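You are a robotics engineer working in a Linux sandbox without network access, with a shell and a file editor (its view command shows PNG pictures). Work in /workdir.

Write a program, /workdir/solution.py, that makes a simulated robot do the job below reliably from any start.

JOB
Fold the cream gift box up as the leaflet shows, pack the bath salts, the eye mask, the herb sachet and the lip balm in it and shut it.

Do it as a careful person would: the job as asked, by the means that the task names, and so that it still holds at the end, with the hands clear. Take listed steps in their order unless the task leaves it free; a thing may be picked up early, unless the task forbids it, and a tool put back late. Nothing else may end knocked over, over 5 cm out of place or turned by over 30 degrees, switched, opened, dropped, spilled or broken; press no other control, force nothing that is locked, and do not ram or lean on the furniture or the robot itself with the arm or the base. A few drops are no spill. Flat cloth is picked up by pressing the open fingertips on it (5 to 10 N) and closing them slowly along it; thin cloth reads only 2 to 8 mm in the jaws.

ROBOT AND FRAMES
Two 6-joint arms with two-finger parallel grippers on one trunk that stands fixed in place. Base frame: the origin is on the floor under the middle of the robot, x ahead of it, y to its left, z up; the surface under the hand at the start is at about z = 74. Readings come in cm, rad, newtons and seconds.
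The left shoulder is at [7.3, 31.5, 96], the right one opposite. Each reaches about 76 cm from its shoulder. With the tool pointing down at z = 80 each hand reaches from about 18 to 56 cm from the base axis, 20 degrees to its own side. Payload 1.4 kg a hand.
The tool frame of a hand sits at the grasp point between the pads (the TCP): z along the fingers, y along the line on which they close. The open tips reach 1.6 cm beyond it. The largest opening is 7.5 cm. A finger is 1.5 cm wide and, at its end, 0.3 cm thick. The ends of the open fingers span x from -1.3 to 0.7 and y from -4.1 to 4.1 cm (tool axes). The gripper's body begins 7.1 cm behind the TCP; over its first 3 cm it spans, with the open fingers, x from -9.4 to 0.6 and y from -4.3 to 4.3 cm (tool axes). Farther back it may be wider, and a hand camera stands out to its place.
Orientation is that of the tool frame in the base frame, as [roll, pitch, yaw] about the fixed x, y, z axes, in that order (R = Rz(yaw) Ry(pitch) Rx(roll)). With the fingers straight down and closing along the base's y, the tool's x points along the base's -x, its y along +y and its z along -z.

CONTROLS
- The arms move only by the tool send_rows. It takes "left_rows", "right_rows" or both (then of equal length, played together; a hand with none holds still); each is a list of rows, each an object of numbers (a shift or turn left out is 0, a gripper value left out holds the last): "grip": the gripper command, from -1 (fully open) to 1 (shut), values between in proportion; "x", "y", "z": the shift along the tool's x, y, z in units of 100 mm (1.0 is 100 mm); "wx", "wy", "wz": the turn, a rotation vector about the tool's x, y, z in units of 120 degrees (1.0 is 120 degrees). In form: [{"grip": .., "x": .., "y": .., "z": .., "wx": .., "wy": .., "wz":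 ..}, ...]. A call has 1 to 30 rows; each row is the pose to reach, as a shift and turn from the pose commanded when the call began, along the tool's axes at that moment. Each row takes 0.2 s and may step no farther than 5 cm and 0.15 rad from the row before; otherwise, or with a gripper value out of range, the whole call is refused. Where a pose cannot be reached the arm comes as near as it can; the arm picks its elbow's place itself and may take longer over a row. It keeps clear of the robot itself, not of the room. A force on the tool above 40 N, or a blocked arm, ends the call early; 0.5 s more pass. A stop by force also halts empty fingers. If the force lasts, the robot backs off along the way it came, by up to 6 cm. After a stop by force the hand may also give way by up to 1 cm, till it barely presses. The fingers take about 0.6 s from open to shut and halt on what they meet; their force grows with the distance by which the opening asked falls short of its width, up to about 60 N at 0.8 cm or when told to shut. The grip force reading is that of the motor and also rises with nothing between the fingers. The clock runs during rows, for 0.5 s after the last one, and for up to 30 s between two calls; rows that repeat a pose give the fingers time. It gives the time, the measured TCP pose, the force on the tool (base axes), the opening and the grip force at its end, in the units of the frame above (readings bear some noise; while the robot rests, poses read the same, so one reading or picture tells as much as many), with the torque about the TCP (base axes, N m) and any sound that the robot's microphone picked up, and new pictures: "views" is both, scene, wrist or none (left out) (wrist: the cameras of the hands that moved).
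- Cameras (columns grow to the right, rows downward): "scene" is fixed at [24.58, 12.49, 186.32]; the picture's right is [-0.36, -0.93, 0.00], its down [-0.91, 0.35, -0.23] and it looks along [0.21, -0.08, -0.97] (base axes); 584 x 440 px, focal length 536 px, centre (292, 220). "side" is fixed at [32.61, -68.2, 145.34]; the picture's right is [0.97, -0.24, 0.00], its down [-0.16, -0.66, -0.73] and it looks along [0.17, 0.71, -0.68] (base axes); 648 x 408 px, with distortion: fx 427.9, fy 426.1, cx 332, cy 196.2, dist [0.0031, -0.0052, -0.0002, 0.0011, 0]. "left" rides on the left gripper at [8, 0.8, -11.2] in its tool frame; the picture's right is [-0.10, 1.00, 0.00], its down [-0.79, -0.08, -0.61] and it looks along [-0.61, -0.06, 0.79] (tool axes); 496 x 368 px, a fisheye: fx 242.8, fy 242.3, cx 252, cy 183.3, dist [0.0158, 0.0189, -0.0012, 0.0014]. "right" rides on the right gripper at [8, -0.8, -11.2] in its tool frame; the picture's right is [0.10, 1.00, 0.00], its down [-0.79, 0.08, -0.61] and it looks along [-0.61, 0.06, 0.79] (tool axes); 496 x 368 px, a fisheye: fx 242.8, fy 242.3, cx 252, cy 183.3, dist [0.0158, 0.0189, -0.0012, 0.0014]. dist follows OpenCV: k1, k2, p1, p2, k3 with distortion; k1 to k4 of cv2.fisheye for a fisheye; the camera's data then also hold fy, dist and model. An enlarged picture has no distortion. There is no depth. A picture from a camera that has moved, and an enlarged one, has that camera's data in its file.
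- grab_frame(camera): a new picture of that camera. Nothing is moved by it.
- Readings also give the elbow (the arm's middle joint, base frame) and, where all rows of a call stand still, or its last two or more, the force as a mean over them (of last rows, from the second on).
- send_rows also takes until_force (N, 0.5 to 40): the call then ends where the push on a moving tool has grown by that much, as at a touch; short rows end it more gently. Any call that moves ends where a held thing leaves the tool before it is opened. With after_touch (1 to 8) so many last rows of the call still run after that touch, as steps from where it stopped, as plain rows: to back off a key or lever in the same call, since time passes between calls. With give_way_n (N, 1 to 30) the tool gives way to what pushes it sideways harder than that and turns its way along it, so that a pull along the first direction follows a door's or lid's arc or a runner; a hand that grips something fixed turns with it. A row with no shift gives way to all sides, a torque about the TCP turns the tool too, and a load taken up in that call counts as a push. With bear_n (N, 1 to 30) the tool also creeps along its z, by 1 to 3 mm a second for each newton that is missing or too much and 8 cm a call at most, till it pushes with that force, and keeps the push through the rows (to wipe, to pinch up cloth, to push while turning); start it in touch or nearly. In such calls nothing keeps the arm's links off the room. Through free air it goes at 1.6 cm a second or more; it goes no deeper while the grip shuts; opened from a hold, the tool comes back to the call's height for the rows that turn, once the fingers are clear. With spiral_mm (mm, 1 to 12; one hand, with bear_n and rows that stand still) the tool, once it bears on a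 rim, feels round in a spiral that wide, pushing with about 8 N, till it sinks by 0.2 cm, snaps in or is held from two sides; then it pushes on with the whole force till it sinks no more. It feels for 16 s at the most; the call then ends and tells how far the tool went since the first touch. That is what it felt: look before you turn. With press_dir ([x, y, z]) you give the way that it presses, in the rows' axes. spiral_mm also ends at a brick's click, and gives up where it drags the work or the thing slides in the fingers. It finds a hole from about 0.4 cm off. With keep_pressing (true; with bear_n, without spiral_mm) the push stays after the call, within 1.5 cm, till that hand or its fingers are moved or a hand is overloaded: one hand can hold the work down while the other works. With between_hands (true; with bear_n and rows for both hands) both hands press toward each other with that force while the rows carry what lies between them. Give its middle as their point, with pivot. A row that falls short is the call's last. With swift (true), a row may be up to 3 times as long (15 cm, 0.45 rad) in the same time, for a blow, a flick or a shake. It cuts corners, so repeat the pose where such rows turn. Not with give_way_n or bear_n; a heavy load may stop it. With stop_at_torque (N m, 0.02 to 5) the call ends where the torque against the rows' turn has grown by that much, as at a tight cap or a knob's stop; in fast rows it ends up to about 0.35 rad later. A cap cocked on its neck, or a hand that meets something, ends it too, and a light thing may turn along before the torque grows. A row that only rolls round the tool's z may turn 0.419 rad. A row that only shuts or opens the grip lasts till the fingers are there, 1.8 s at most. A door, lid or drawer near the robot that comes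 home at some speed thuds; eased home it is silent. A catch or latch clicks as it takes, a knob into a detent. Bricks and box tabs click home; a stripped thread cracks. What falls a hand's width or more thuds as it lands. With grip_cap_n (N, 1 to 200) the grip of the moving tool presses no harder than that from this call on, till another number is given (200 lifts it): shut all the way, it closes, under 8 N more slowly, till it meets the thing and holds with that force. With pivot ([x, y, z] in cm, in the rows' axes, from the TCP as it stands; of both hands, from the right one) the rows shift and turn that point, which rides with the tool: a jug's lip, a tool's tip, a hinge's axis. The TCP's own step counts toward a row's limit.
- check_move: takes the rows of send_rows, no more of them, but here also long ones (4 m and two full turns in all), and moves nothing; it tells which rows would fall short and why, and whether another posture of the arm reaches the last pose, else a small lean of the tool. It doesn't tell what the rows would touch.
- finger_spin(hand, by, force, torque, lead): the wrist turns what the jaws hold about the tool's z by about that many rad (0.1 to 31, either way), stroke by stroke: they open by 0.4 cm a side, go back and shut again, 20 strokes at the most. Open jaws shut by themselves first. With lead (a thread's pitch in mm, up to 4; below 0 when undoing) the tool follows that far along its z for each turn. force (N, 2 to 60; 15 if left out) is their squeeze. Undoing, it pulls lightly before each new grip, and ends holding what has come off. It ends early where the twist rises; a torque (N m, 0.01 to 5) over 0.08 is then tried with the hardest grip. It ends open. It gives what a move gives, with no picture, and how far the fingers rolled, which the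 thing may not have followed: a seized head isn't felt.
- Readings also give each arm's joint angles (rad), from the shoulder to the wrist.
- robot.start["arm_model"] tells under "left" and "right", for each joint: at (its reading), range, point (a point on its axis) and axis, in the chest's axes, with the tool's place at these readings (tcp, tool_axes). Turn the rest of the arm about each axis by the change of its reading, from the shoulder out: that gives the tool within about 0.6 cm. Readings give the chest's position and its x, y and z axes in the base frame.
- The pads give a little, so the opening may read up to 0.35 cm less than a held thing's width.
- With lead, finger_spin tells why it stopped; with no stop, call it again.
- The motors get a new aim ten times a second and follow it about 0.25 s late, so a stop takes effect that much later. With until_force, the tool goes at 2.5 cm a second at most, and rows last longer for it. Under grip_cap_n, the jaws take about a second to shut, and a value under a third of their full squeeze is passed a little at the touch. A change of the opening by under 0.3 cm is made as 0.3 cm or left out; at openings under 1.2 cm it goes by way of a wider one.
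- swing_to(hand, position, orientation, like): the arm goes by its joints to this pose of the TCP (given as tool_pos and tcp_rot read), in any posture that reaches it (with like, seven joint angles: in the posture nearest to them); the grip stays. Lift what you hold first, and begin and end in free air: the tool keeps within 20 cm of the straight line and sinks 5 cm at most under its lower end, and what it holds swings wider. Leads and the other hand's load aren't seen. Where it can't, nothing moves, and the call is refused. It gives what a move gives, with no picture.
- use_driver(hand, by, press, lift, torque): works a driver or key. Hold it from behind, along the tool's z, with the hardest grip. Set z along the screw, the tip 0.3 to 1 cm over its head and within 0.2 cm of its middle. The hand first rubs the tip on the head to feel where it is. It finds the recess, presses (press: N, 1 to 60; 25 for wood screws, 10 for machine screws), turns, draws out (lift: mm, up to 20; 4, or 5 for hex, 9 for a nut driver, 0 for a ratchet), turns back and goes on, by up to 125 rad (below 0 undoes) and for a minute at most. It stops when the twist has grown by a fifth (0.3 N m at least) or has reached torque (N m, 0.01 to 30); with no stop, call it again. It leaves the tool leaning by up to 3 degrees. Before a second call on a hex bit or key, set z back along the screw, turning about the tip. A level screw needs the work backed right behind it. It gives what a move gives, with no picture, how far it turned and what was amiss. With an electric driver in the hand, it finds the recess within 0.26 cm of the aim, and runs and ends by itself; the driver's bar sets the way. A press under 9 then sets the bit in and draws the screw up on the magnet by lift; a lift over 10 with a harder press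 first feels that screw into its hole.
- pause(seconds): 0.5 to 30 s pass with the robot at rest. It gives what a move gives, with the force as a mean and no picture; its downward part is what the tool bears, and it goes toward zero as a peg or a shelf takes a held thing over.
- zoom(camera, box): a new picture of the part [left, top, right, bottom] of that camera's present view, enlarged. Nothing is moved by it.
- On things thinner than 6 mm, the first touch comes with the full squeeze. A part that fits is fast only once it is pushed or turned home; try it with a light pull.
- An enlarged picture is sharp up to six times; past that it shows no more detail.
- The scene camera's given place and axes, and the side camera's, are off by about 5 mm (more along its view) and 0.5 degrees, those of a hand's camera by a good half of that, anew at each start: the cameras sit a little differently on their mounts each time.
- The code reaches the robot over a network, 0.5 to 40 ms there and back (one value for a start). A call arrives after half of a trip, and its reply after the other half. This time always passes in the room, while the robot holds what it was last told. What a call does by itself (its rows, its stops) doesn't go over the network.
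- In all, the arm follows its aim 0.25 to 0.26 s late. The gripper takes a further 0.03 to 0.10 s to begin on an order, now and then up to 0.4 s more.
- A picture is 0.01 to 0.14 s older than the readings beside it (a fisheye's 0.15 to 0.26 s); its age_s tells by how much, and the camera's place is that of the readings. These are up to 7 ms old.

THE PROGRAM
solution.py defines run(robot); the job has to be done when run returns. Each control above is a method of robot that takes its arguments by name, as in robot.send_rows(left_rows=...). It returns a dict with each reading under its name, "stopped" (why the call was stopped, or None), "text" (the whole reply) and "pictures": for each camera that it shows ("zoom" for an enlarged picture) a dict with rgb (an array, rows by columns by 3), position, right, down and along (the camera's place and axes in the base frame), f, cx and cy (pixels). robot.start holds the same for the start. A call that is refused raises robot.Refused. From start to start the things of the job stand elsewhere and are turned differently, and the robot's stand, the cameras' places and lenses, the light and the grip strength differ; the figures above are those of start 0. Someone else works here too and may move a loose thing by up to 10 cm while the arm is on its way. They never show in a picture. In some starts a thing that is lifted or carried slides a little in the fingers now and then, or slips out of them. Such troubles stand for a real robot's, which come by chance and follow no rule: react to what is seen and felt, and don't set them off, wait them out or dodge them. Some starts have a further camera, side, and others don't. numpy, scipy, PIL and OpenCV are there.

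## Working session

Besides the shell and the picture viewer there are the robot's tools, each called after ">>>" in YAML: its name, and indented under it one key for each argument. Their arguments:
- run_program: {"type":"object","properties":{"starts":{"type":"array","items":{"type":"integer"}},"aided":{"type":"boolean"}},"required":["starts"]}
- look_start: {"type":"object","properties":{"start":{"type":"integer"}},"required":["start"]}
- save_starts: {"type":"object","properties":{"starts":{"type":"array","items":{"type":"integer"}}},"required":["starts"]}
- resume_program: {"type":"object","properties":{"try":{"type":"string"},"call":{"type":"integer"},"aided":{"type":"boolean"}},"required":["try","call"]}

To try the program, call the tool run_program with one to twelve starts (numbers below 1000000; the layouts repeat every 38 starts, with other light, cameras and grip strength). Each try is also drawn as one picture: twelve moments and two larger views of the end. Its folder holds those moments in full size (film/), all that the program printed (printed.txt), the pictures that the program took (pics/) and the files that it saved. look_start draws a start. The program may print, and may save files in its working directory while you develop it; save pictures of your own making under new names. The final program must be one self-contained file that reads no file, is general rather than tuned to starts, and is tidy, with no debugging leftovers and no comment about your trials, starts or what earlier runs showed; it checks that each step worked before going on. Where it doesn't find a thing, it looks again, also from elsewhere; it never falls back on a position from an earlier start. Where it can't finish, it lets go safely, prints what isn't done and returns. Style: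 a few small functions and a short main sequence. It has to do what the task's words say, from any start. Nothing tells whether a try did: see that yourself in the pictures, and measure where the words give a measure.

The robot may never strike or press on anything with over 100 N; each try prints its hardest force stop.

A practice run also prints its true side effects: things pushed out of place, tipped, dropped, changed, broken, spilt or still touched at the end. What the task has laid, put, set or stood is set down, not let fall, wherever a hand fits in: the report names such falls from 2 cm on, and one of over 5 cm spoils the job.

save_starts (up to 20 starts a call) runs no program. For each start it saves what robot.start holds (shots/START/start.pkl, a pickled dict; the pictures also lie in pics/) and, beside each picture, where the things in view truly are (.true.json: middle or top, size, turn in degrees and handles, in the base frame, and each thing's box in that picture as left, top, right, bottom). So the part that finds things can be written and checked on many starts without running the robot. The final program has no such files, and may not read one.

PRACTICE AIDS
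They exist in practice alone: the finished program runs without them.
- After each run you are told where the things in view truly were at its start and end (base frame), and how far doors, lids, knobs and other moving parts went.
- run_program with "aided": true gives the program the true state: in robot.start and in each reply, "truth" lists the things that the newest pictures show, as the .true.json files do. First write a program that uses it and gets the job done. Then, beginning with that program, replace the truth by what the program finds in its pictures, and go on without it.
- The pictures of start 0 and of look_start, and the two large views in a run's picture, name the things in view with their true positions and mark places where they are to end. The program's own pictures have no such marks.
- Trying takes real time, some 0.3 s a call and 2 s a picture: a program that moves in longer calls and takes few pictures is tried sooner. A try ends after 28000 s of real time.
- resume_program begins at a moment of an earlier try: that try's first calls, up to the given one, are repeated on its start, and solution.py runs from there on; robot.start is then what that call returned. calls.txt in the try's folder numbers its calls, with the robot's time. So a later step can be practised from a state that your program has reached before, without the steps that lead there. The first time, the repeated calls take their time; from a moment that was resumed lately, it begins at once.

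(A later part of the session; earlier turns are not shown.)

```bash
cd /workdir && cat src/dev.py && cat src/plan.py
```

```text
import copy, pickle, base64, time, os
ONCE=False
np.set_printoptions(precision=2,suppress=True,linewidth=170)
SHORT={'right side':'side+','left side':'side-','right front ear':'front ear+','left front ear':'front ear-','right back ear':'back ear+','left back ear':'back ear-','front wall':'front','wall top':'top','inner wall':'inner','back wall':'back','lid':'lid','right lid wing':'wing+','left lid wing':'wing-','lid flap':'flap'}
import builtins
def print(*a,**k):
    if STATE!='dry': builtins.print(*a,file=open('notes.txt','a'))
    if STATE=='dry' or not str(a[0]).startswith('  '): builtins.print(*a,**k)
class Spy:
    def __init__(s,robot): s.r=robot; s.start=robot.start; s.T={}; s.n=0; s.log=[]; s.Refused=robot.Refused; s.clock=0; s.note(robot.start)
    def note(s,r):
        s.now={t['name']:t for t in r.get('truth',[])}; s.T.update(s.now); s.clock=r.get('clock',s.clock); s.last=r
        if 'cream gift box lid' in s.now and 'cream gift box back wall' not in s.now and 'cream gift box back wall' in s.T:
            b=s.T['cream gift box']; p=turn(UP,-b['yaw'])@(np.array(s.now['cream gift box lid']['pivot'])-b['centre']); s.T['cream gift box back wall']=dict(s.T['cream gift box back wall'],now=np.degrees(np.arctan2(p[2]-.05,p[1]-7.91)))
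        for k,v in r.items():
            if any(w in k for w in('sound','heard','micro','click','thud','out of reach')) or k=='stopped' and v: print('  !!',s.n,k,v)
        if re.search('click|thud|crack',r.get('text','')): print('  !! text',s.n,[l for l in r['text'].split('\n') if re.search('click|thud|crack',l)])
        s.log.append({'n':s.n,**{k:v for k,v in r.items() if k not in('pictures','text')}})
    def __getattr__(s,name):
        def f(**kw):
            r=getattr(s.r,name)(**kw); s.n+=1; s.note(r); return r
        return f
    def angles(s,T=None): return {SHORT[n[15:]]:t['now'] for n,t in (T or s.now).items() if 'now' in t and n[15:] in SHORT}
def brief(d): return ' '.join(f"{k.replace(' ear','E').replace('front','f').replace('back','b').replace('side','s')}={v:.0f}" for k,v in d.items() if abs(v)>.5)
def true_edge(start):
    t=next(t for t in start['truth'] if t['name']=='cream gift box'); return EDGES[min(EDGES,key=lambda k:np.hypot(k[0]-t['centre'][0],k[1]-t['centre'][1]))]
class Dev(Work):
    verbose=True
    def __init__(s,robot):
        Work.__init__(s,Spy(robot)); s.views=[]; s.marks={}; s.t0=time.time()
        if STATE and STATE!='dry':
            d=min(pickle.loads(base64.b64decode(STATE)),key=lambda d:sum(np.abs(a.read_pose-v['read_pose']).sum() for a,v in zip(s.arms,d['arms']))); s.belief.x,s.belief.P,s.robot.n,s.robot.T=d['x'],d['P'],d['n'],d['T']
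            for a,v in zip(s.arms,d['arms']): a.__dict__.update(v)
            s.__dict__.update(d['more']); s.holder=next((a for a in s.arms if a.hand==d['holder']),None)
    def state(s):
        more={k:copy.copy(v) for k,v in s.__dict__.items() if k in('edge','gifts','board','packed','things','tints','expected')}; more['scene']={k:v for k,v in s.scene.items() if k!='rgb'}
        return dict(holder=s.holder and s.holder.hand,x=s.belief.x.copy(),P=s.belief.P.copy(),n=s.robot.n,T=dict(s.robot.T),arms=[{k:v for k,v in a.__dict__.items() if k not in('robot','belief','partner')} for a in s.arms],more=more)
    def errors(s,names=()):
        t=s.robot.T.get('cream gift box')
        if not t: return brief(s.belief.angles)
        A=s.robot.angles(s.robot.T); B=s.belief.angles; e=s.belief['box'][:2]-t['centre'][:2]
        return f"off {e[0]:.1f} {e[1]:.1f} {(np.degrees(s.belief['box'][3])-t['yaw']+180)%360-180:.1f} "+' '.join(f"{brief({k:1})[:-2]}={B[k]:.0f}({A[k]:.0f})" for k in A if k in names or abs(A[k]-B[k])>4)
    def mark(s,name):
        s.marks[name]=s.state(); s.save()
        print(f'== {name} {s.robot.n} t={s.robot.clock:.0f}'); print('  ==',f'real {time.time()-s.t0:.0f} cpu {time.process_time():.0f}',s.belief['box'][[0,1,3]]*[1,1,57.3],s.errors(),'|',brief(s.robot.angles(s.robot.T)))
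    def save(s): pickle.dump(dict(log=s.robot.log,marks=s.marks,views=s.views,joints=JOINTS),open('log.pkl','wb'))
    def local(s,a): return carry(inverse(s.belief.box),a.pose[:3,3])
    def note(s,arm,step,force):
        if s.verbose:
            A=s.robot.angles(s.robot.T); print('    ',s.robot.n,' '.join(f"{v:.0f}>{A.get(k,np.nan):.0f}" for k,v in step.angles.items()),*([f"| s {A.get('side+',np.nan):.0f} {A.get('side-',np.nan):.0f} e {A.get('front ear+',np.nan):.0f} {A.get('front ear-',np.nan):.0f} w {arm.width}"] if 'inner' in step.angles else []),s.local(arm),'lack',s.belief.box[:3,:3].T@arm.lack,'F',force.round(1))
    def true_gift(s,name): t=s.robot.T.get(name,dict(centre=[0,0,0],yaw=0)); return np.array([*t['centre'],np.radians(t['yaw'])])
def after(name,report):
    f=globals()[name]
    def g(*a,**k): r=f(*a,**k); report(r,*a); return r
    globals()[name]=g
W=None; SHARES=[]
after('seen',lambda v,w,pic,arm=None:w.views.append(dict(w.state(),hand=arm and arm.hand,pic={k:v for k,v in pic.items() if k!='rgb'},jpg=None if STATE=='dry' else cv2.imencode('.jpg',pic['rgb'],[cv2.IMWRITE_JPEG_QUALITY,93,cv2.IMWRITE_JPEG_SAMPLING_FACTOR,cv2.IMWRITE_JPEG_SAMPLING_FACTOR_444])[1])))
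after('fit_box',lambda r,v:SHARES.append(round(float(r),2)))
_locate=locate
def locate(w,views):
    arm=views[-1].arm; was=arm and w.local(arm); SHARES.clear(); r=_locate(w,views); print('  locate',w.robot.n,SHARES,f'moved {r:.1f}',*([arm.hand,w.local(arm)-was] if arm else []),w.errors()); return r
_look=look
def look(w,arm=None,away=False): e=w.expected; _look(w,arm,away); print('  look',w.robot.n,'expected',brief(e),'|',w.errors(e))
after('find_gift',lambda r,v,name,g:W and print('  gift',W.robot.n,name,v.name,np.array(v.area),r if r is None else (r-W.true_gift(name)+[0,0,0,np.pi/2])%[1e9,1e9,1e9,np.pi]*[0,0,0,57.3]+[*(r-W.true_gift(name))[:3],-90]))
after('find_in_hand',lambda r,v,name,held:W and print('  in hand',name,'seen',r[:3,3],r[:3,2],'planned',held[:3,3],held[:3,2],'true',(inverse(placed(W.true_gift(name)))@v.arm.pose)[:3,3],W.robot.T.get(name,{}).get('tilt')))
def true_box(w): t=w.robot.T.get('cream gift box',dict(centre=[0,0],yaw=0)); return placed([*t['centre'][:2],74,np.radians(t['yaw'])])
after('room_beside',lambda r,w,name:print('  room',name,f'{r:.1f}',carry(inverse(w.belief.box),w.gifts[name][:3]),'true',carry(inverse(true_box(w)),w.true_gift(name)[:3]),w.robot.T.get(name,{}).get('tilt')))


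_share=share_out
def share_out(*a):
    t=time.time(); c,*p=_share(*a)
    if c<UNFIT: print(f'  plan {c:.1f} at',a[0].belief['box'][[0,1,3]]*[1,1,57.3],p[0].hand,p[1],'pin',*(['stay'] if p[2] is None else [p[2]] if isinstance(p[2],tuple) else [p[2][:2,3],(-p[2][:3,2]).round(2),p[2][:3,0].round(1)]),f'{time.time()-t:.1f}s')
    return c,*p
_slide=slide
def slide(work,place):
    r=_slide(work,place); print('  slid',r,place*[1,1,1,57.3],work.belief['box']*[1,1,1,57.3]); return r
def steps_run(robot,todo):
    global W
    W=w=Dev(robot); names=[n for n,_ in todo]
    try:
        for name,f in todo[names.index(FROM)+1 if FROM else 0:]:
            (f(w) if ONCE else persist(w,f)); w.mark(name)
            if name==UNTIL: break
    except Trouble as e: print('TROUBLE',e); w.mark('trouble')
    finally: w.save()


def explain(work,hand,q,width,others=()):
    B=arm_balls(hand,q,width); g=gaps_to_panels(B,work.panels({})); k=np.unravel_index(g.argmin(),g.shape)
    return f"margin {np.minimum(q-JOINT_LOW,JOINT_HIGH-q)} panel {list(PANELS)[k[0]]} ball {k[1]} {g.min():.1f} table {(B[:,2]-B[:,3]-TABLE).min():.1f} things {gap_between(B,work.things):.1f} trunk {gaps_to_ledge(B[:-LINKS],1,TRUNK_FRONT,TRUNK_TOP).min():.1f} other {[round(gap_between(B[:-4],o),1) for o in others]}"
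_travel=travel
def travel(work,arm,pose,*a):
    try: _travel(work,arm,pose,*a)
    except Trouble as e:
        if 'clear way' in str(e):
            for T in(arm.goal,pose): print('   ',T[:3,3],explain(work,arm.hand,joints_for(arm.hand,T),arm.width,[bulk(arm.partner)]))
        raise

_play=Arm.play; JOINTS=[]
def play(a,steps,**o):
    before=joints_for(a.hand,a.read_pose); _play(a,steps,**o)
    JOINTS.append((a.robot.n,a.hand,before,joints_for(a.hand,a.read_pose),joints_for(a.hand,a.aim),a.wanted,a.lead,a.push,a.force))
Arm.play=play
EDGES={(47.1, -4.6): 29.6, (46.4, -1.6): 24.6, (36.0, -15.1): 23.8, (48.0, -33.9): 28.6, (52.8, -7.5): 32.8, (42.6, -17.1): 23.8, (40.0, -19.8): 23.4, (51.0, -16.0): 29.2, (29.3, -6.5): 18.3, (49.5, -14.8): 26.4, (42.8, -19.5): 28.9, (33.0, -10.9): 18.2, (45.4, -19.2): 29.4, (43.2, -8.8): 29.6, (35.9, -18.1): 19.8, (41.4, -5.6): 28.6, (45.7, -14.6): 34.0, (38.4, -18.6): 24.2, (46.5, -20.7): 34.0, (48.1, -12.8): 27.8, (42.8, -7.9): 26.8, (43.5, -28.6): 27.2, (43.4, -2.5): 27.8, (53.4, -23.9): 33.8, (53.6, -25.0): 38.4, (38.9, -16.5): 19.0, (51.0, -20.1): 33.6, (35.2, -18.2): 19.6, (47.2, -3.9): 28.8, (35.6, -18.7): 22.2, (47.5, -8.5): 24.8, (52.5, -17.9): 29.0, (41.0, -9.7): 24.4, (45.6, -23.3): 29.0, (43.6, -20.2): 23.6, (42.0, -22.7): 23.8, (46.5, -4.2): 33.4, (34.3, -6.1): 19.6}


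# ---------------------------------------------------------------- choosing postures and ways

Step = namedtuple("Step", "pose width angles axes load squeeze base", defaults=(np.eye(3), 0.0, 0.0, "floor"))
Step.__doc__ = """A hand's pose in the box frame, its opening, the creases' angles by then, the pushed panel's axes (along
its crease, out from it, into it), the force that it should take, one to keep up towards the crease, and the panel
that lies on the table."""

PIN_FORCE = 24.0
MOST_PUSH = 15.0
ELBOW_RESERVE = np.array([0, 0, 0.18, 0, 0, 0])
FLOOR = list(product((-5.5, -3, 0, 3, 5.5), (-5, -2.5, 0, 2.5, 5)))
ON_FLOOR = [(0.0, spot) for spot in FLOOR]
LEGS = {(6, 0): 0.0, (2, 0): 0.1, (0, 0): 0.2, (12, 0): 0.2, (0, 8): 0.2}    # a way's ends: cm up, cm back along the tool, and the cost
DETOURS = np.array([[0, -1, 0.3, 0.5, 0, 0], [0, 1, -1.6, 0.6, 0, 0], [0, 0, 0, 0, 0, 3]])    # joints' turns: up, outward, round


class Work:
    """The robot and what it knows of its workplace."""

    def __init__(self, robot):
        self.robot, self.belief = robot, Belief()
        self.arms = [Arm(robot, hand, self.belief) for hand in SIDE]
        self.arms[0].partner, self.arms[1].partner = self.arms[::-1]
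        self.scene, self.tints = None, {}
        self.edge, self.board, self.things = 0.0, None, np.zeros((0, 4))
        self.gifts, self.packed, self.expected = {}, {}, {}
        self.holder, self.caution = None, 0.0

    def panels(self, angles, base="floor"):
        maps = folded({**self.belief.angles, **angles})
        return self.belief.box @ inverse(maps[base]) @ np.array(list(maps.values()))

    def card(self):
        """Points along the panels' edges, in the box frame."""
        return place_points(np.array(list(folded(self.belief.angles).values()))[EDGE_PANEL], EDGE_POINT)[::3]

    def turned(self, vector):
        return self.belief.box[:3, :3] @ vector

    def on_table(self, point):
        """How far behind the table's edge a point of the box frame lies."""
        return carry(self.belief.box, point)[0] - self.edge

    def ground(self, x, y):
        """The height of the board, the box's floor or the table."""
        if self.board is None or np.all(np.abs(carry(inverse(self.board), [x, y, TABLE])) < BOARD / 2):
            return TABLE + BOARD[2]
        return TABLE + CARD * np.all(np.abs(carry(inverse(self.belief.box), [x, y, TABLE])) < 8)


def bulk(arm):
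    """The room that an arm takes up; the robot also keeps the other one clear of where it is aimed."""
    return np.vstack([arm_balls(arm.hand, q, arm.width) for q in (arm.wanted + arm.belief[arm.hand], joints_for(arm.hand, arm.aim))])


def crowding(work, balls, room, panels, touching, others, budget=np.inf):
    """What speaks against an arm's place, for what is near it."""
    gap = min(gaps_to_ledge(room, 1, TRUNK_FRONT, TRUNK_TOP).min() - 0.5, gap_between(balls[:-LINKS], balls[-1:]),
              *(gap_between(room, other) for other in others))
    cost = penalty(gap - work.caution, 1.0, 3.5) + penalty(gap_between(balls, work.things), 0.7, 2.5)
    if cost > budget:
        return np.inf
    gaps, table = gaps_to_panels(balls, panels), gaps_to_ledge(balls, -1, work.edge, TABLE)
    fingers = np.arange(len(balls)) < 2 * len(FINGER)
    gaps[np.resize([name in touching for name in PANELS], len(gaps))] += 0.7 + 0.7 * fingers
    return cost + penalty(min(gaps.min(), (table + fingers).min()), 0.3, 1.3)


def awkward(work, hand, q, width, panels, touching=(), others=(), push=None, budget=np.inf):
    """What speaks against a posture (infinite if it can't be taken or is over budget), and the room that it takes up."""
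    read = q - work.belief[hand]
    sent = read if push is None else read + push @ jacobian(hand, q)[:3] * (1 + FLEX) / STIFFNESS
    margin = np.min([read - JOINT_LOW - ELBOW_RESERVE, JOINT_HIGH - read, sent - JOINT_LOW, JOINT_HIGH - sent + 0.03]
                    / np.array([1, 1, 1.7, 1, 1, 0.8]))
    cost = penalty(margin, 0.04, 0.25)
    if margin < 0.01 or cost > budget:
        return np.inf, None
    balls = arm_balls(hand, q, width)
    room = np.vstack([balls, arm_balls(hand, sent, width)])
    return cost + crowding(work, balls, room, panels, touching, others, budget - cost), room


def stroke_cost(work, arm, steps, touching, others=()):
    """The same for a whole stroke, judged by some of its steps."""
    total, room, postures = 0.0, [], []
    for step in steps:
        postures.append(joints_for(arm.hand, work.belief.box @ step.pose))
        if np.any((postures[-1] < JOINT_LOW) | (postures[-1] > JOINT_HIGH)):
            return np.inf, None
    for step, q in zip(steps, postures):
        push = work.turned(step.axes @ [0, -step.squeeze, step.load]) if step.load else None
        cost, balls = awkward(work, arm.hand, q, step.width, work.panels(step.angles, step.base), touching, others, push)
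        if cost > UNFIT:
            return np.inf, None
        total, room = max(total, cost) + 0.2 * min(total, cost), room + [balls]
    return total, [np.vstack(room)]


def choose_pin(spots, work, arm, steps, others):
    """Where and how a hand best presses the card down, out of the way of a stroke. spots: (cost, (x, y))"""
    panels, side = np.vstack([work.panels(step.angles, step.base) for step in steps]), SIDE[arm.hand]
    options = [(cost + (tilt / 50) ** 2 + abs(camera) / 900, (spot, side * way, tilt, side * way + camera))
               for cost, spot in spots if work.on_table([*spot, 0]) > 2
               for way, tilt, camera in product(range(60, 181, 24), (12, 22, 31, 40), (0, -45, 45, -90, 90, 180))]
    if arm is work.holder:
        here = carry(inverse(work.belief.box), arm.goal[:3, 3])[:2]
        options += [(cost - 1.0, "stay") for cost, spot in spots if np.linalg.norm(here - spot) < 1.5]

    def pose(option):
        return arm.goal if option == "stay" else rigid(lean(*option[1:]), carry(work.belief.box, [*option[0], CARD]))

    best, cost = cheapest(options, lambda option, budget: awkward(work, arm.hand, joints_for(arm.hand, pose(option)), 0, panels,
                                                                  (), others, -PIN_FORCE * UP, min(budget, UNFIT))[0])
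    return None if best in (None, "stay") else inverse(work.belief.box) @ pose(best), cost


def share_out(work, options, keys, touching, choose_help):
    """The cost, the arm that works, its option and the helping hand's pose. keys(option) gives telling steps of the work."""
    best = (np.inf, None, None, None)
    for arm in work.arms:
        left = list(options)
        for _ in range(3):
            option, cost = cheapest(left, lambda option, _: stroke_cost(work, arm, keys(option), touching)[0])
            if cost >= best[0]:
                break
            if not choose_help:
                best = (cost, arm, option, None)
                break
            steps, left = keys(option), [pair for pair in left if pair[1] != option]
            pin, more = choose_help(work, arm.partner, steps, stroke_cost(work, arm, steps, touching)[1])
            best = min(best, (cost + more, arm, option, pin), key=lambda plan: plan[0])
            if more < 1.5:
                break
    return best


def way(arm, pose, leave, arrive, *detour):
    """Joint readings that lead to a pose: straight out, across with a detour, straight in."""
    def off(end, up, back):
        return shifted(end, up * UP - back * end[:3, 2])

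    first, bulge = arm.line(off(arm.goal, *leave), pace=2.0), detour @ DETOURS
    last = [arm.joints(off(pose, *row)) for row in np.linspace(arrive, (0, 0), sum(arrive) // 2 + 1)]
    turns = np.abs(last[0] - first[-1]) + 2 * np.abs(bulge)
    part = np.linspace(0, 1, int((turns / [0.075, 0.075, 0.1, 0.1, 0.12, 0.13]).max()) + 2)[1:-1, None]
    return first + list(first[-1] + part * (last[0] - first[-1]) + np.sin(np.pi * part) * bulge) + last


def travel(work, arm, pose, width=None, may_ask=True):
    """Takes a hand through free air to a pose; the other arm may be asked to make way."""
    panels, others = work.panels({}), [bulk(arm.partner)]
    widths = (arm.width, arm.width if width is None else width)
    ends = np.array([arm.goal[:3, 3], pose[:3, 3]])

    def cost_at(q, opening):
        at_end = np.linalg.norm(ends - arm.true_pose(q)[:3, 3], axis=1).min() < 2.5
        balls = arm_balls(arm.hand, q + work.belief[arm.hand], opening)
        return crowding(work, balls, balls, panels, PANELS if at_end else (), others)

    def cost(option, budget):
        path, highest = way(arm, pose, *option), 0.0
        slack = np.minimum(path - JOINT_LOW - ELBOW_RESERVE, JOINT_HIGH - path)
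        if np.any(slack.min(0) < np.minimum(spare, 0.06) - 0.01):
            return np.inf
        for k in sorted(range(len(path)), key=lambda k: k % 4):
            highest = max(highest, cost_at(path[k], np.interp(k, (0, len(path)), widths)) - anyway)
            if highest >= min(budget, UNFIT):
                return np.inf
        return highest

    postures = (arm.wanted, arm.joints(pose))
    anyway, spare = max(map(cost_at, postures, widths)), np.minimum(postures - JOINT_LOW - ELBOW_RESERVE, JOINT_HIGH - postures).min(0)
    options = product(LEGS, LEGS, (0, 0.15, 0.3, 0.5), (0, 0.25, -0.25), (0, 0.3, -0.3))
    best, _ = cheapest([(LEGS[option[0]] + LEGS[option[1]] + 1.5 * np.abs(option[2:]).sum(), option) for option in options], cost)
    if best:
        arm.follow(way(arm, pose, *best), width=widths if abs(widths[1] - widths[0]) > 0.3 else None)
    elif may_ask and not work.holder:
        park(work, arm.partner, False)
        travel(work, arm, pose, width, False)
    else:
        raise Trouble(f"the {arm.hand} arm finds no clear way")


def park(work, arm, may_ask=True):
    pose = rigid(lean(0, 0, SIDE[arm.hand] * 140), [25, SIDE[arm.hand] * 43, 94])
    if apart(arm.goal, pose)[0] > 3:
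        travel(work, arm, pose, None, may_ask)


def let_go(work):
    """Takes the hand that presses the card down off it."""
    arm, work.holder = work.holder, None
    if arm:
        arm.follow([arm.wanted] * 4)
        arm.shift(1.5 * UP)


def stand_back(work, arm):
    let_go(work)
    park(work, arm)


def pin_down(work, arm, pin):
    """Presses the card down with shut fingers; with no pin given, the hand stays on the present one."""
    if pin is None:
        return
    let_go(work)
    park(work, arm.partner)
    travel(work, arm, work.belief.box @ shifted(pin, 1.5 * UP), 0)
    aim(work, arm)
    arm.move(work.belief.box @ pin, pace=0.5)
    arm.press(-0.7 * PIN_FORCE * UP)
    arm.follow([arm.wanted] * 3, push=arm.push * np.clip(PIN_FORCE / max(arm.force[2], 1), 1.0, 1.6))
    work.holder = arm


def brace(work, force):
    """The pressing hand also pushes that way (box frame), against what is to come."""
    arm = work.holder
    arm.follow([arm.wanted] * 2, push=work.turned(force) + arm.push[2] * UP)


def sweep(work, arm, steps, offset=0.0, stuck=np.inf):
    """Pushes a panel through the steps, adding force for as long as the fingertips lag. Tells whether they stayed on it
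    and never lagged by as much as counts for stuck."""
    extra, width = np.zeros(3), arm.width
    for step in steps:
        axes = work.turned(step.axes)
        for _ in range(2):
            force = extra + axes @ [0, -step.squeeze, step.load]
            arm.move(shifted(work.belief.box @ step.pose, offset), push=force / max(1.0, np.linalg.norm(force) / MOST_PUSH),
                     pace=np.interp(step.squeeze, (3, 6, 10), (0.6, 0.3, 0.15)),
                     width=None if abs(step.width - width) < 0.3 else (width, step.width))
            width, (_, out, into) = step.width, arm.lack @ axes
            work.note(arm, step, force @ axes)
            if step.squeeze > 3.5 and out > 1.3 or not step.width and into < -2.8 or into > stuck:
                return False
            lag = axes @ [0, 0 if step.squeeze else out, max(into, 0)]
            extra = 0.75 * extra + 2.5 * lag / max(1.0, np.linalg.norm(lag) / 1.2)
            if np.linalg.norm(lag) < 0.9:
                break
    return True


def withdraw(work):
    """Both hands let go, draw back and go to their parking places."""
    arms, work.holder = sorted(work.arms, key=lambda arm: arm is work.holder), None
    for arm in arms:
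        if gaps_to_panels(hand_balls(arm.pose, arm.width), work.panels({})).min() < 5:
            with suppress(Trouble):
                arm.follow([arm.q] * 3, width=arm.width + 2.3 if 0.1 < arm.width < 2.2 else None)
                arm.move(arm.goal @ rigid(np.eye(3), -4 * UP), pace=1.0)
            arm.relax()
    for arm in arms + arms[:1]:
        with suppress(Trouble):
            park(work, arm, False)


def persist(work, job):
    """Does a job; after a mishap the hands withdraw, and it is taken up again with a fresh look and more room."""
    for work.caution in (0.0, 0.5, 1.0):
        try:
            return job(work)
        except Trouble as trouble:
            print("Taking it up again:", trouble)
            inspect(work)
    job(work)
```

```bash
cd /workdir && cat src/fold.py
```

```text
# ---------------------------------------------------------------- folding by pushing

Flap = namedtuple("Flap", "shares out end spots force")
FLAPS = {   # how a bend is shared among its creases, the way out, its free end, places along that, the push against it (N)
    "side+": Flap({"side+": 1.0}, np.array([1, 0, 0]), 13.5, (-3, 0, 3), 11.0),
    "side-": Flap({"side-": 1.0}, np.array([-1, 0, 0]), 13.5, (-3, 0, 3), 11.0),
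    "front": Flap({"front": 0.62, "top": 0.2, "inner": 0.18}, np.array([0, -1, 0]), 18.08, (0,), 5.0),
}
# Where the box is best placed for each part of the work: x, y and its turn.
FOR_WALLS, FOR_WINGS, FOR_LID = (37, -12, 175), (42, -9, 140), (38, -10, 165)
FOR_PACKING, FOR_SHUTTING = (35, -4, 160), (38, -10, 180)
OVERHANG_FROM = 27  # with the table's edge so far off, the near side can stick out over it
TAPER = 14.0        # degrees between a finger's back and the tool's axis
OVERBEND = 140      # a little past the most that a crease bends; only so it stays near a right angle
HEEL = np.array([-10.4, 0, -7.9])      # the corner of the gripper's body, from the fingertips
ATTEMPTS = 9
SIDES = ("side+", "side-")
WALL_SPOTS = (0, -1, 3)     # where a side wall is held; nearer the front, a finger would unlatch the inner wall
LATCHED = {"front": 90, "top": 77, "inner": 102, "front ear+": 90, "front ear-": 90, "side+": 88.5, "side-": 88.5}
UNLATCHED = {"front": 52, "top": 40, "inner": 72}
CREEP = 4.0         # seconds for which a bend is held


def stages(*stops, by):
    """Evenly spaced rows of numbers through the stops; none changes by more than `by` at a time."""
    rows = [np.array(stops[0], float)]
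    for a, b in zip(stops, stops[1:]):
        rows += list(np.linspace(a, b, int(np.abs(np.subtract(b, a)).max() / by) + 2)[1:])
    return rows


def crease_moment(angle, rest):
    """N cm that a crease takes at an angle, coming from the one at which it rests."""
    return 0.55 * np.clip(angle - rest, 0, 0.36 * angle + 6.4)


def flap_step(flap, option, now, angles, roll, depth, squeeze=0.0):
    """Shut fingers, rolled inward, with their back on a flap's free end and their tips `depth` past it."""
    spot, camera, pitch = option
    along, last = cross(flap.out, UP), list(flap.shares)[-1]
    panel = folded(angles)[last]
    axes = panel[:3, :3] @ np.column_stack([along, flap.out, UP])
    R = turn(along, roll) @ turn(flap.out, pitch) @ frame(-UP, camera * along)
    down = turn(along, roll + TAPER) @ -UP
    past = down if down @ axes[:, 2] < 0 else -axes[:, 1]
    tip = carry(panel, flap.end * flap.out + spot * along) + depth * past + 0.2 * turn(along, roll) @ flap.out
    return Step(rigid(R, tip), 0.0, angles, axes, crease_moment(angles[last], now[last]) / 4.0, squeeze)


def bend(flap, angles):
    return sum(angles[name] for name in flap.shares)


def bent(flap, now, total):
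    """A flap's angles when it is bent on from the present ones to that total."""
    return {name: now[name] + share * (total - bend(flap, now)) for name, share in flap.shares.items()}


def end_height(flap, angles):
    return carry(folded(angles)[list(flap.shares)[-1]], flap.end * flap.out)[2]


def prise_steps(flap, option, now):
    """A flap that lies flat rises by friction on its edge, so long as the finger's back overhangs it."""
    rows = stages((0, 0), (22, 15), (35, 18), by=3.3)
    return [flap_step(flap, option, now, bent(flap, now, a), roll, 0, flap.force) for a, roll in rows]


def side_steps(flap, option, now, depth):
    start = bend(flap, now)
    squeeze = np.interp(start, (15, 35), (8.0, 2.0))
    rows = stages((start, -10, depth, squeeze), (max(45, start + 5), -10, depth, 0.75 * squeeze), by=7)[:-1]
    rows += stages(rows.pop(), (max(75, start + 8), 0, 1.3, 2.0), (90, 0, 1.6, 0.0), (OVERBEND, 0, 1.4, 0.0), by=12)
    steps = [flap_step(flap, option, now, bent(flap, now, a), *more) for a, *more in rows]
    return steps + [steps[-1]._replace(load=steps[-1].load + 2)]


def front_steps(flap, option, now, depth):
    rows = stages((now["front"], 1, -12, depth, 4.0), (max(48, now["front"] + 5), 6, -12, depth, 2.0), (84, 8, -15, 1.3, 0.0), by=10)
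    return [flap_step(flap, option, now, dict(front=front, top=top, inner=top), *more) for front, top, *more in rows]


def roll_steps(flap, option, now, depth):
    """One of the open fingers leads the inner wall high over the ears and tucks it in; the other stands the front wall up and backs it."""
    start, steps = min(bend(flap, now), 150), []
    stops = ((start, now["front"], 2, 2.0, np.interp(start, (105, 150), (-15, -58)), 4.8),
             (150, min(72, now["front"] + max(134 - start, 0)), 3, 1.8, -58, 4.8), (153, 74, 3, 1.8, -57, 3.9),
             (162, 85, 3, 1.8, -47, 3.9), (174, 86, 4, 1.6, -35, 3.9), (197, 85, 8, 1.6, -15, 3.9), (236, 85, 30, 1.6, 0, 3.9))
    for a, front, top, depth, roll, width in stages(*stops, by=12):
        step = flap_step(flap, option, now, dict(front=front, top=top, inner=a - front - top), roll, depth)
        step = step._replace(pose=shifted(step.pose, turn(cross(flap.out, UP), roll) @ flap.out * width / 2), width=width)
        if a > 178:
            steps.append(step._replace(axes=-np.eye(3), load=np.interp(a, (160, 200, 230), (2, 6, 8))))
        else:
            steps.append(step._replace(axes=turn([-1, 0, 0], front) @ np.diag([-1, -1, 1]), load=min((front - now["front"]) / 18, 3.0),
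                                       squeeze=np.interp(a, (160, 175), (0.3, 1.8))))
    R, x = steps[-1].pose[:3, :3], steps[-1].pose[0, 3]
    return steps + [Step(rigid(R, [x, -7.45, z - (R @ HEEL)[2]]), 1.05, LATCHED) for z in (5.15, 10.0)]


def flap_options(flap):
    return [((pitch / 25) ** 2 + abs(spot) / 40, (spot, camera, pitch))
            for spot, camera, pitch in product(flap.spots, (1, -1), (0, -12, 12, -24, 24, -33, 33))]


def engage(work, arm, step):
    """Brings the fingertips to a flap's end, by way of the table if they belong on it. Returns how far off they read."""
    out = work.turned(unit(cross(UP, step.axes[:, 0])))
    travel(work, arm, shifted(work.belief.box @ step.pose, 1.2 * out + 1.2 * UP), step.width)
    aim(work, arm)
    start, down = work.belief.box @ step.pose, np.zeros(3)
    if step.pose[2, 3] > 0.3 or work.on_table(step.pose[:3, 3]) < 0:
        arm.move(shifted(start, 1.0 * out), pace=0.5)
        arm.settle(0.2)
    else:
        down = -4 * UP
        arm.move(shifted(start, 0.9 * out - 0.2 * UP), pace=0.3, push=down / 2)
        start[2, 3] = arm.pose[2, 3]
    if step.squeeze > 5:
        arm.move(start, pace=0.25, push=-5 * out + down)
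        arm.follow([arm.wanted] * 4, push=-step.squeeze * out + down)
    work.note(arm, step, arm.pose[:3, 3] - (work.belief.box @ step.pose)[:3, 3])
    return np.clip(arm.pose[:3, 3] - (work.belief.box @ step.pose)[:3, 3], -0.7, 0.7) * (step.squeeze > 5)


def prise(work, arm, steps):
    """Tells whether the flap came up; the gap that it then leaves is too small to be seen."""
    lifted = sweep(work, arm, steps[1:], engage(work, arm, steps[0]))
    if lifted:
        work.robot.pause(seconds=CREEP)
    arm.shift(2.0 * work.turned(unit(cross(UP, steps[0].axes[:, 0]))), pace=0.5)
    return lifted


def push_over(work, arm, steps, back):
    """Pushes a flap along the steps, holds it there, and goes back with it till it has sprung back."""
    offset = engage(work, arm, steps[0])
    if sweep(work, arm, steps[1:], offset):
        work.robot.pause(seconds=CREEP)
        arm.move(*[shifted(work.belief.box @ step.pose, offset) for step in back], pace=1.2)
    arm.move(at_height(arm.goal, max(TABLE + 6.5, arm.goal[2, 3] + 2.5)), pace=1.5)


def raise_side(work, arm, steps):
    work.expected = dict.fromkeys(steps[0].angles, 81)
    back = [step for step in steps[::-1] if sum(step.angles.values()) > 60]
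    push_over(work, arm, steps, back + [back[-1]._replace(pose=shifted(back[-1].pose, -back[-1].axes[:, 2]))])


def raise_front(work, arm, steps):
    work.expected = {"front": 45}
    push_over(work, arm, steps, [steps[-1]._replace(pose=shifted(steps[-1].pose, [0, -5, 0]))])


def latch(work, arm, pose):
    """The gripper's body presses on the wall's top while the jaws knead the inner wall. Tells whether both tabs clicked."""
    heel, clicks = wrench(-UP, work.turned(0.8 * pose[:3, :3] @ HEEL)), arm.clicks + 2
    arm.move(work.belief.box @ pose, pace=0.12, push=10 * heel, width=(arm.width, 1.05), hold=2)
    work.expected = dict(UNLATCHED)
    for force, width in product((20, 20, 22, 23, 24, 25, 26, 27, 28, 29), (0.6, 1.6)):
        if arm.clicks < clicks and np.linalg.norm(arm.lack) < 2:
            aside = work.turned([0, 1, 0])
            arm.shift(-(arm.lack @ aside) * aside * (width > 1 and force < 23), push=force * heel, width=width, hold=4)
            work.note(arm, Step(pose, 0, LATCHED), arm.force)
    return arm.clicks >= clicks


def roll_over(work, arm, steps):
    work.expected = {"front": 48, "top": 0.7 * work.belief.angles["top"], "inner": 70}
    latched = sweep(work, arm, steps[1:-2], engage(work, arm, steps[0]), stuck=1.9) and latch(work, arm, steps[-2].pose)
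    arm.follow([arm.wanted] * 4, width=max(3.0, arm.width))
    arm.move(work.belief.box @ steps[-1].pose, width=(arm.width, 6.8))
    if not latched:
        return inspect(work)
    work.expected = {}
    for name, angle in LATCHED.items():
        work.belief.assume(name, angle, 0.2)


def fold_flap(work, name, make_steps, perform, least, start=None, may_prise=False, ways=None, also=()):
    """Folds a flap up from the table, with the other hand pressing the floor down, till it stays bent by the least angle.
    start() opens a gap under it."""
    flap, failed = FLAPS[name], []
    spots = [(cross([*spot, 0], flap.out)[2] ** 2 / 8 + (spot @ flap.out[:2] - 2) ** 2 / 60, spot) for spot in FLOOR]

    def gap(option):
        """The room under the flap's end; a fingertip can't stand on the table close to its edge."""
        height, behind = end_height(flap, work.belief.angles), work.on_table(flap.end * flap.out + option[0] * cross(flap.out, UP))
        return 1.3 if behind < -2.0 else min(height, 1.3) if behind > 2.0 or height > 0.8 else -1.0

    @lru_cache(None)
    def keys(option, room):
        now = work.belief.angles
        steps = make_steps(flap, option, now if room > 0.3 else bent(flap, now, 10), max(room, 0.8))
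        first = steps[0] if room > 0.3 else prise_steps(flap, option, now)[0]
        lifted = [] if room > 0.3 else prise_steps(flap, option, now)[-1:]
        return steps[-1:] + steps[-3::-3] + [first, first._replace(pose=shifted(first.pose, 1.2 * (flap.out + UP)))] + lifted

    def plan():
        options = [(cost + failed.count(option), option) for cost, option in ways or flap_options(flap) if gap(option) > (-1 if may_prise else 0.3)]
        return share_out(work, options, lambda option: keys(option, gap(option)), (*flap.shares, *also), partial(choose_pin, spots))

    for attempt in range(ATTEMPTS):
        if bend(flap, work.belief.angles) > least - attempt:
            return
        if start:
            start()
        keys.cache_clear()
        arm, option, pin = with_room(work, FOR_WALLS, plan)
        pin_down(work, arm.partner, pin)
        brace(work, 0.5 * flap.force * flap.out)
        if gap(option) > 0.3:
            perform(work, arm, make_steps(flap, option, work.belief.angles, gap(option)))
            look(work, arm)
        elif prise(work, arm, prise_steps(flap, option, work.belief.angles)):
            work.belief.assume(name, 9.0, 0.2)
            continue
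        failed.append(option)
        if work.belief.angles[name] < 22:
            work.belief.assume(name, 0.0, 0.2)
    raise Trouble(f"the {name} doesn't stay up")


# ---------------------------------------------------------------- folding by gripping and turning

def grip_step(name, angles, middle, approach, camera, width=0.0):
    """Jaws on a panel's two faces: they come along `approach` and are centred on a point of the blank."""
    R = frame(approach, camera * cross(UP, approach))
    return Step(folded(angles)[name] @ rigid(R, np.array([*middle, CARD / 2]) + R @ [0.9, 0, 1.3]), width, angles)


def wall_hold(name, angle, spot, slant, camera):
    s = PANELS[name][2][0]
    return grip_step(name, {name: angle}, (s * 11.8, spot), turn(UP, slant) @ [-s, 0, 0], camera)


def drawn_back(step):
    return step._replace(pose=step.pose @ rigid(np.eye(3), -3.8 * UP), width=max(step.width, 2.5))


def twist_steps(name, now, middle, approach, camera, early, *stops, lifts=(0, 0, 0)):
    """Open jaws come over a panel, turned `early` degrees ahead of it, shut, take it through the stops and leave it.
    lifts: the upward force (N) at each stop."""
    start = {key: now[key] for key in stops[-1]}
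    over = grip_step(name, start, middle, approach, camera, 3.0 + early / 10)
    ahead = grip_step(name, {**start, name: start[name] + early}, middle, approach, camera)
    pad = rigid(np.eye(3), [-0.9, 0, -1.3])
    over = over._replace(pose=rigid(ahead.pose[:3, :3], (over.pose @ pad)[:3, 3]) @ inverse(pad))
    rows = stages(*[[lift, *(stop[key] for key in start)] for lift, stop in zip((0, *lifts), (ahead.angles, *stops))], by=7)
    steps = [grip_step(name, dict(zip(start, row)), middle, approach, camera)._replace(load=lift) for lift, *row in rows]
    return [drawn_back(over), over, *steps, drawn_back(steps[-1])]


def rest_after(angle):
    return 0.64 * (angle - 12)


def peaks(steps, names):
    """The steps at which these creases are bent most."""
    return sorted({int(np.argmax([step.angles[name] for step in steps])) for name in names})


def twist(work, arm, names, steps):
    """Plays such steps, and waits where a crease is bent most."""
    travel(work, arm, work.belief.box @ steps[0].pose, steps[0].width)
    aim(work, arm)
    work.expected = steps[0].angles
    poses, reached = [work.belief.box @ step.pose for step in steps], 2
    arm.move(poses[0])
    arm.settle(0.2)
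    arm.move(poses[1], pace=1.2)
    arm.move(poses[2], pace=0.5, width=(steps[1].width, 0), hold=3)
    work.note(arm, steps[2], np.zeros(3))
    for peak in peaks(steps, names):
        arm.move(*poses[reached + 1:peak + 1], pace=2.0, push=steps[peak].load * UP)
        work.robot.pause(seconds=CREEP)
        work.note(arm, steps[peak], np.zeros(3))
        reached = peak
    work.expected = {**steps[-1].angles, **{name: 0.9 * rest_after(max(step.angles[name] for step in steps)) for name in names}}
    if steps[0].base == "floor":
        arm.move(*poses[reached + 1:-1], pace=2.0)
    else:
        arm.move(*poses[reached + 1:-2], pace=2.0)
        let_go(work)
        arm.move(poses[-2], pace=1.0)
    arm.grip(steps[-1].width, hold=1)
    arm.move(poses[-1], pace=1.5)


def fold_by_twist(work, names, options, make_steps, touching, spots, liked, least, sagging=()):
    """Bends creases till the first stays at the least angle. spots: where the other hand may press the card down."""
    @lru_cache(None)
    def keys(option):
        steps = make_steps(work.belief.angles, *option)
        return [steps[k] for k in (*peaks(steps, names), 0, 1, -1, *range(4, max(peaks(steps, names)) - 1, 3))]

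    for attempt in range(5):
        if work.belief.angles[names[0]] > least - 2 * attempt:
            return
        keys.cache_clear()
        arm, option, pin = with_room(work, liked, lambda: share_out(work, options, keys, touching, spots and partial(choose_pin, spots)))
        pin_down(work, arm.partner, pin) if spots else stand_back(work, arm.partner)
        twist(work, arm, names, make_steps(work.belief.angles, *option))
        work.expected.update(sagging)
        look(work, arm, away=True)
    raise Trouble(f"the {names[0]} doesn't stay folded")


def fold_ear(work, name):
    side, (s, e) = PANELS[name][0], np.sign(PANELS[name][3][0])

    def make_steps(now, camera, early, slant, end):
        return twist_steps(name, now, (s * 12.0, e * 11.1), turn(UP, slant) @ [-s, 0, 0], camera, early,
                           {side: 87, name: now[name] + early + 10}, {side: 87, name: end}, {side: 84, name: rest_after(end) + 4})

    options = [((early / 35) ** 2 + (slant / 20) ** 2 + (155 - end) / 10, (camera, early, slant, end)) for camera, early, slant, end
               in product((1, -1), (0, 15, 30, 42), (0, -10, 10, -20, 20), (155, 145, 115))
               if rest_after(end) > work.belief.angles[name] + 5]
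    spots = [(0.0, spot) for spot in [*product((-4, 0, 4), (-4, 4)), (0, 0), *product((-4, 0, 4), (-15.5, 17, 23))]]
    fold_by_twist(work, [name], options, make_steps, (name, side), spots, FOR_WALLS, 79)


def crease_front(work):
    """Turns the inner wall over while the front wall leans out; a mere push would bend the front wall too far."""
    def make_steps(now, camera, spot, slant, front, end):
        return twist_steps("inner", now, (spot, -16.7), turn(UP, slant) @ [0, 1, 0], camera, 10,
                           {"front": front, "top": 10, "inner": end}, {"front": 42, "top": 2, "inner": rest_after(end)}, lifts=(-5, 0))

    options = [((slant / 30) ** 2 + abs(spot) / 20 + (118 - end) / 12 + (35 - front) / 30, (camera, spot, slant, front, end))
               for camera, spot, slant, front, end in product((1, -1), (0, -2, 2), (0, -15, 15, -30, 30), (35, 22, 12), (118, 110, 100))]
    fold_by_twist(work, ["inner"], options, make_steps, ("inner", "top"), None, FOR_WALLS, 50)


def raise_back(work):
    """Lifts the lid by its far end, which starts its crease, and then pulls the back wall upright."""
    def make_steps(now, camera, early, spot, slant):
        return twist_steps("flap", now, (spot, 30.6), turn(UP, slant) @ [0, -1, 0], camera, early, {"back": 22, "lid": 66, "flap": 12},
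                           {"back": 88, "lid": 10, "flap": 0}, {"back": 42, "lid": 24, "flap": 10}, lifts=(0, 8, 0))

    options = [(((early - 30) / 25) ** 2 + (slant / 30) ** 2 + abs(spot) / 20, (camera, early, spot, slant))
               for camera, early, spot, slant in product((1, -1), (0, 20, 30, 42), (0, -3, 3), (0, -15, 15, -30, 30))]
    spots = [((5 - spot[1]) / 8, spot) for spot in FLOOR]
    fold_by_twist(work, ["back", "lid"], options, make_steps, ("flap", "lid"), spots, FOR_LID, 30)


def fold_wing(work, name):
    """A wing passes inside the side wall only if it stands square. The tuck flap gives way to the hand."""
    s = np.sign(PANELS[name][2][0])

    def make_steps(now, early, slant):
        held = {"back": now["back"], "lid": now["lid"]}
        return twist_steps(name, now, (s * 11.8, 25.1), turn(UP, -s * slant) @ [0, -1, 0], -s, early,
                           {**held, "flap": -30, name: 155}, {**held, "flap": 0, name: 92})

    options = [((early / 35) ** 2 + ((slant - 26) / 15) ** 2, (early, slant)) for early, slant in product((0, 15, 30, 42), (20, 27, 38))]
    fold_by_twist(work, [name], options, make_steps, (name, "lid", "flap"), ON_FLOOR, FOR_WINGS, 83)


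def fold_tuck(work):
    """The flap is left with some spring; that is what holds the lid shut."""
    def make_steps(now, camera, early, spot, slant, back):
        return twist_steps("flap", now, (spot, 30.6), turn(UP, slant) @ [0, -1, 0], camera, early,
                           {"back": back, "lid": back - 18, "flap": 115}, {"back": back + 14, "lid": back, "flap": rest_after(115)})

    options = [((early / 35) ** 2 + (slant / 30) ** 2 + abs(spot) / 20 + (25 - back) / 5, (camera, early, spot, slant, back))
               for camera, early, spot, slant, back in product((1, -1), (0, 25), (0, -3, 3), (0, -15, 15, -30, 30), (25, 20, 15))]
    fold_by_twist(work, ["flap"], options, make_steps, ("flap", "lid"), ON_FLOOR, FOR_LID, 48, {"back": 18, "lid": 27})


def tip_floor(work, name, walls):
    """Starts a wall's crease: one hand presses that wall down, the other lifts the floor by a side that is up."""
    at, out = (np.array([*v, 0.0]) for v in PANELS[name][1:3])

    def make_steps(now, wall, spot, slant, camera, end):
        hold = wall_hold(wall, now[wall], spot, slant, camera)
        steps = [hold._replace(pose=inverse(folded({name: a})[name]) @ hold.pose, angles={wall: now[wall], name: a}, base=name)
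                 for a, in stages((0,), (end,), (rest_after(end),), by=5)]
        return [drawn_back(steps[0]._replace(width=3.5)), steps[0]._replace(width=3.5), *steps, steps[0], drawn_back(steps[0])]

    options = [(abs(spot) / 10 + (slant / 30) ** 2 + (42 - end) / 10, (wall, spot, slant, camera, end))
               for wall, spot, slant, camera, end in product(walls, WALL_SPOTS, (0, -15, 15, -30, 30), (1, -1), (42, 33))]
    spots = [(abs(along) / 10, (at + 2 * out + along * cross(UP, out))[:2]) for along in (-5, -2.5, 0, 2.5, 5)]
    fold_by_twist(work, [name], options, make_steps, (name, *walls), spots, FOR_WALLS, 9)


# ---------------------------------------------------------------- the leaflet's steps

def fold_sides(work):
    far, near = SIDES if work.turned([1, 0, 0])[0] > 0 else SIDES[::-1]
    fold_flap(work, far, side_steps, raise_side, 74, may_prise=True)
    if work.edge > OVERHANG_FROM:
        with suppress(NoRoom):
            return fold_flap(work, near, side_steps, raise_side, 74)
    fold_flap(work, near, side_steps, raise_side, 74, partial(tip_floor, work, near, [far]))


def fold_ears(work):
    for name in ("back ear+", "back ear-", "front ear-", "front ear+"):
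        fold_ear(work, name)


def fold_front(work):
    fold_flap(work, "front", front_steps, raise_front, 38, partial(tip_floor, work, "front", SIDES))


def roll_front(work):
    ways = [(cost + 0.5 * (camera > 0), (spot * camera, camera, -pitch * camera)) for (cost, pitch), spot, camera in product(((0, 25), (1, 20)), (5, 4, 6.3), (1, -1))]
    crease_front(work)
    fold_flap(work, "front", roll_steps, roll_over, 262, ways=ways, also=("front ear+", "front ear-"))


def fold_back(work):
    tip_floor(work, "back", SIDES)
    raise_back(work)


def fold_lid(work):
    fold_wing(work, "wing+")
    fold_wing(work, "wing-")
    fold_tuck(work)


def check_front(work):
    """Rolls the front wall over again if its tabs have come out."""
    if bend(FLAPS["front"], work.belief.angles) < 245:
        work.expected = {"front": 70}
        inspect(work)
    if work.belief.angles["front"] < 75:
        work.expected = dict(UNLATCHED)
        inspect(work)
        roll_front(work)
```

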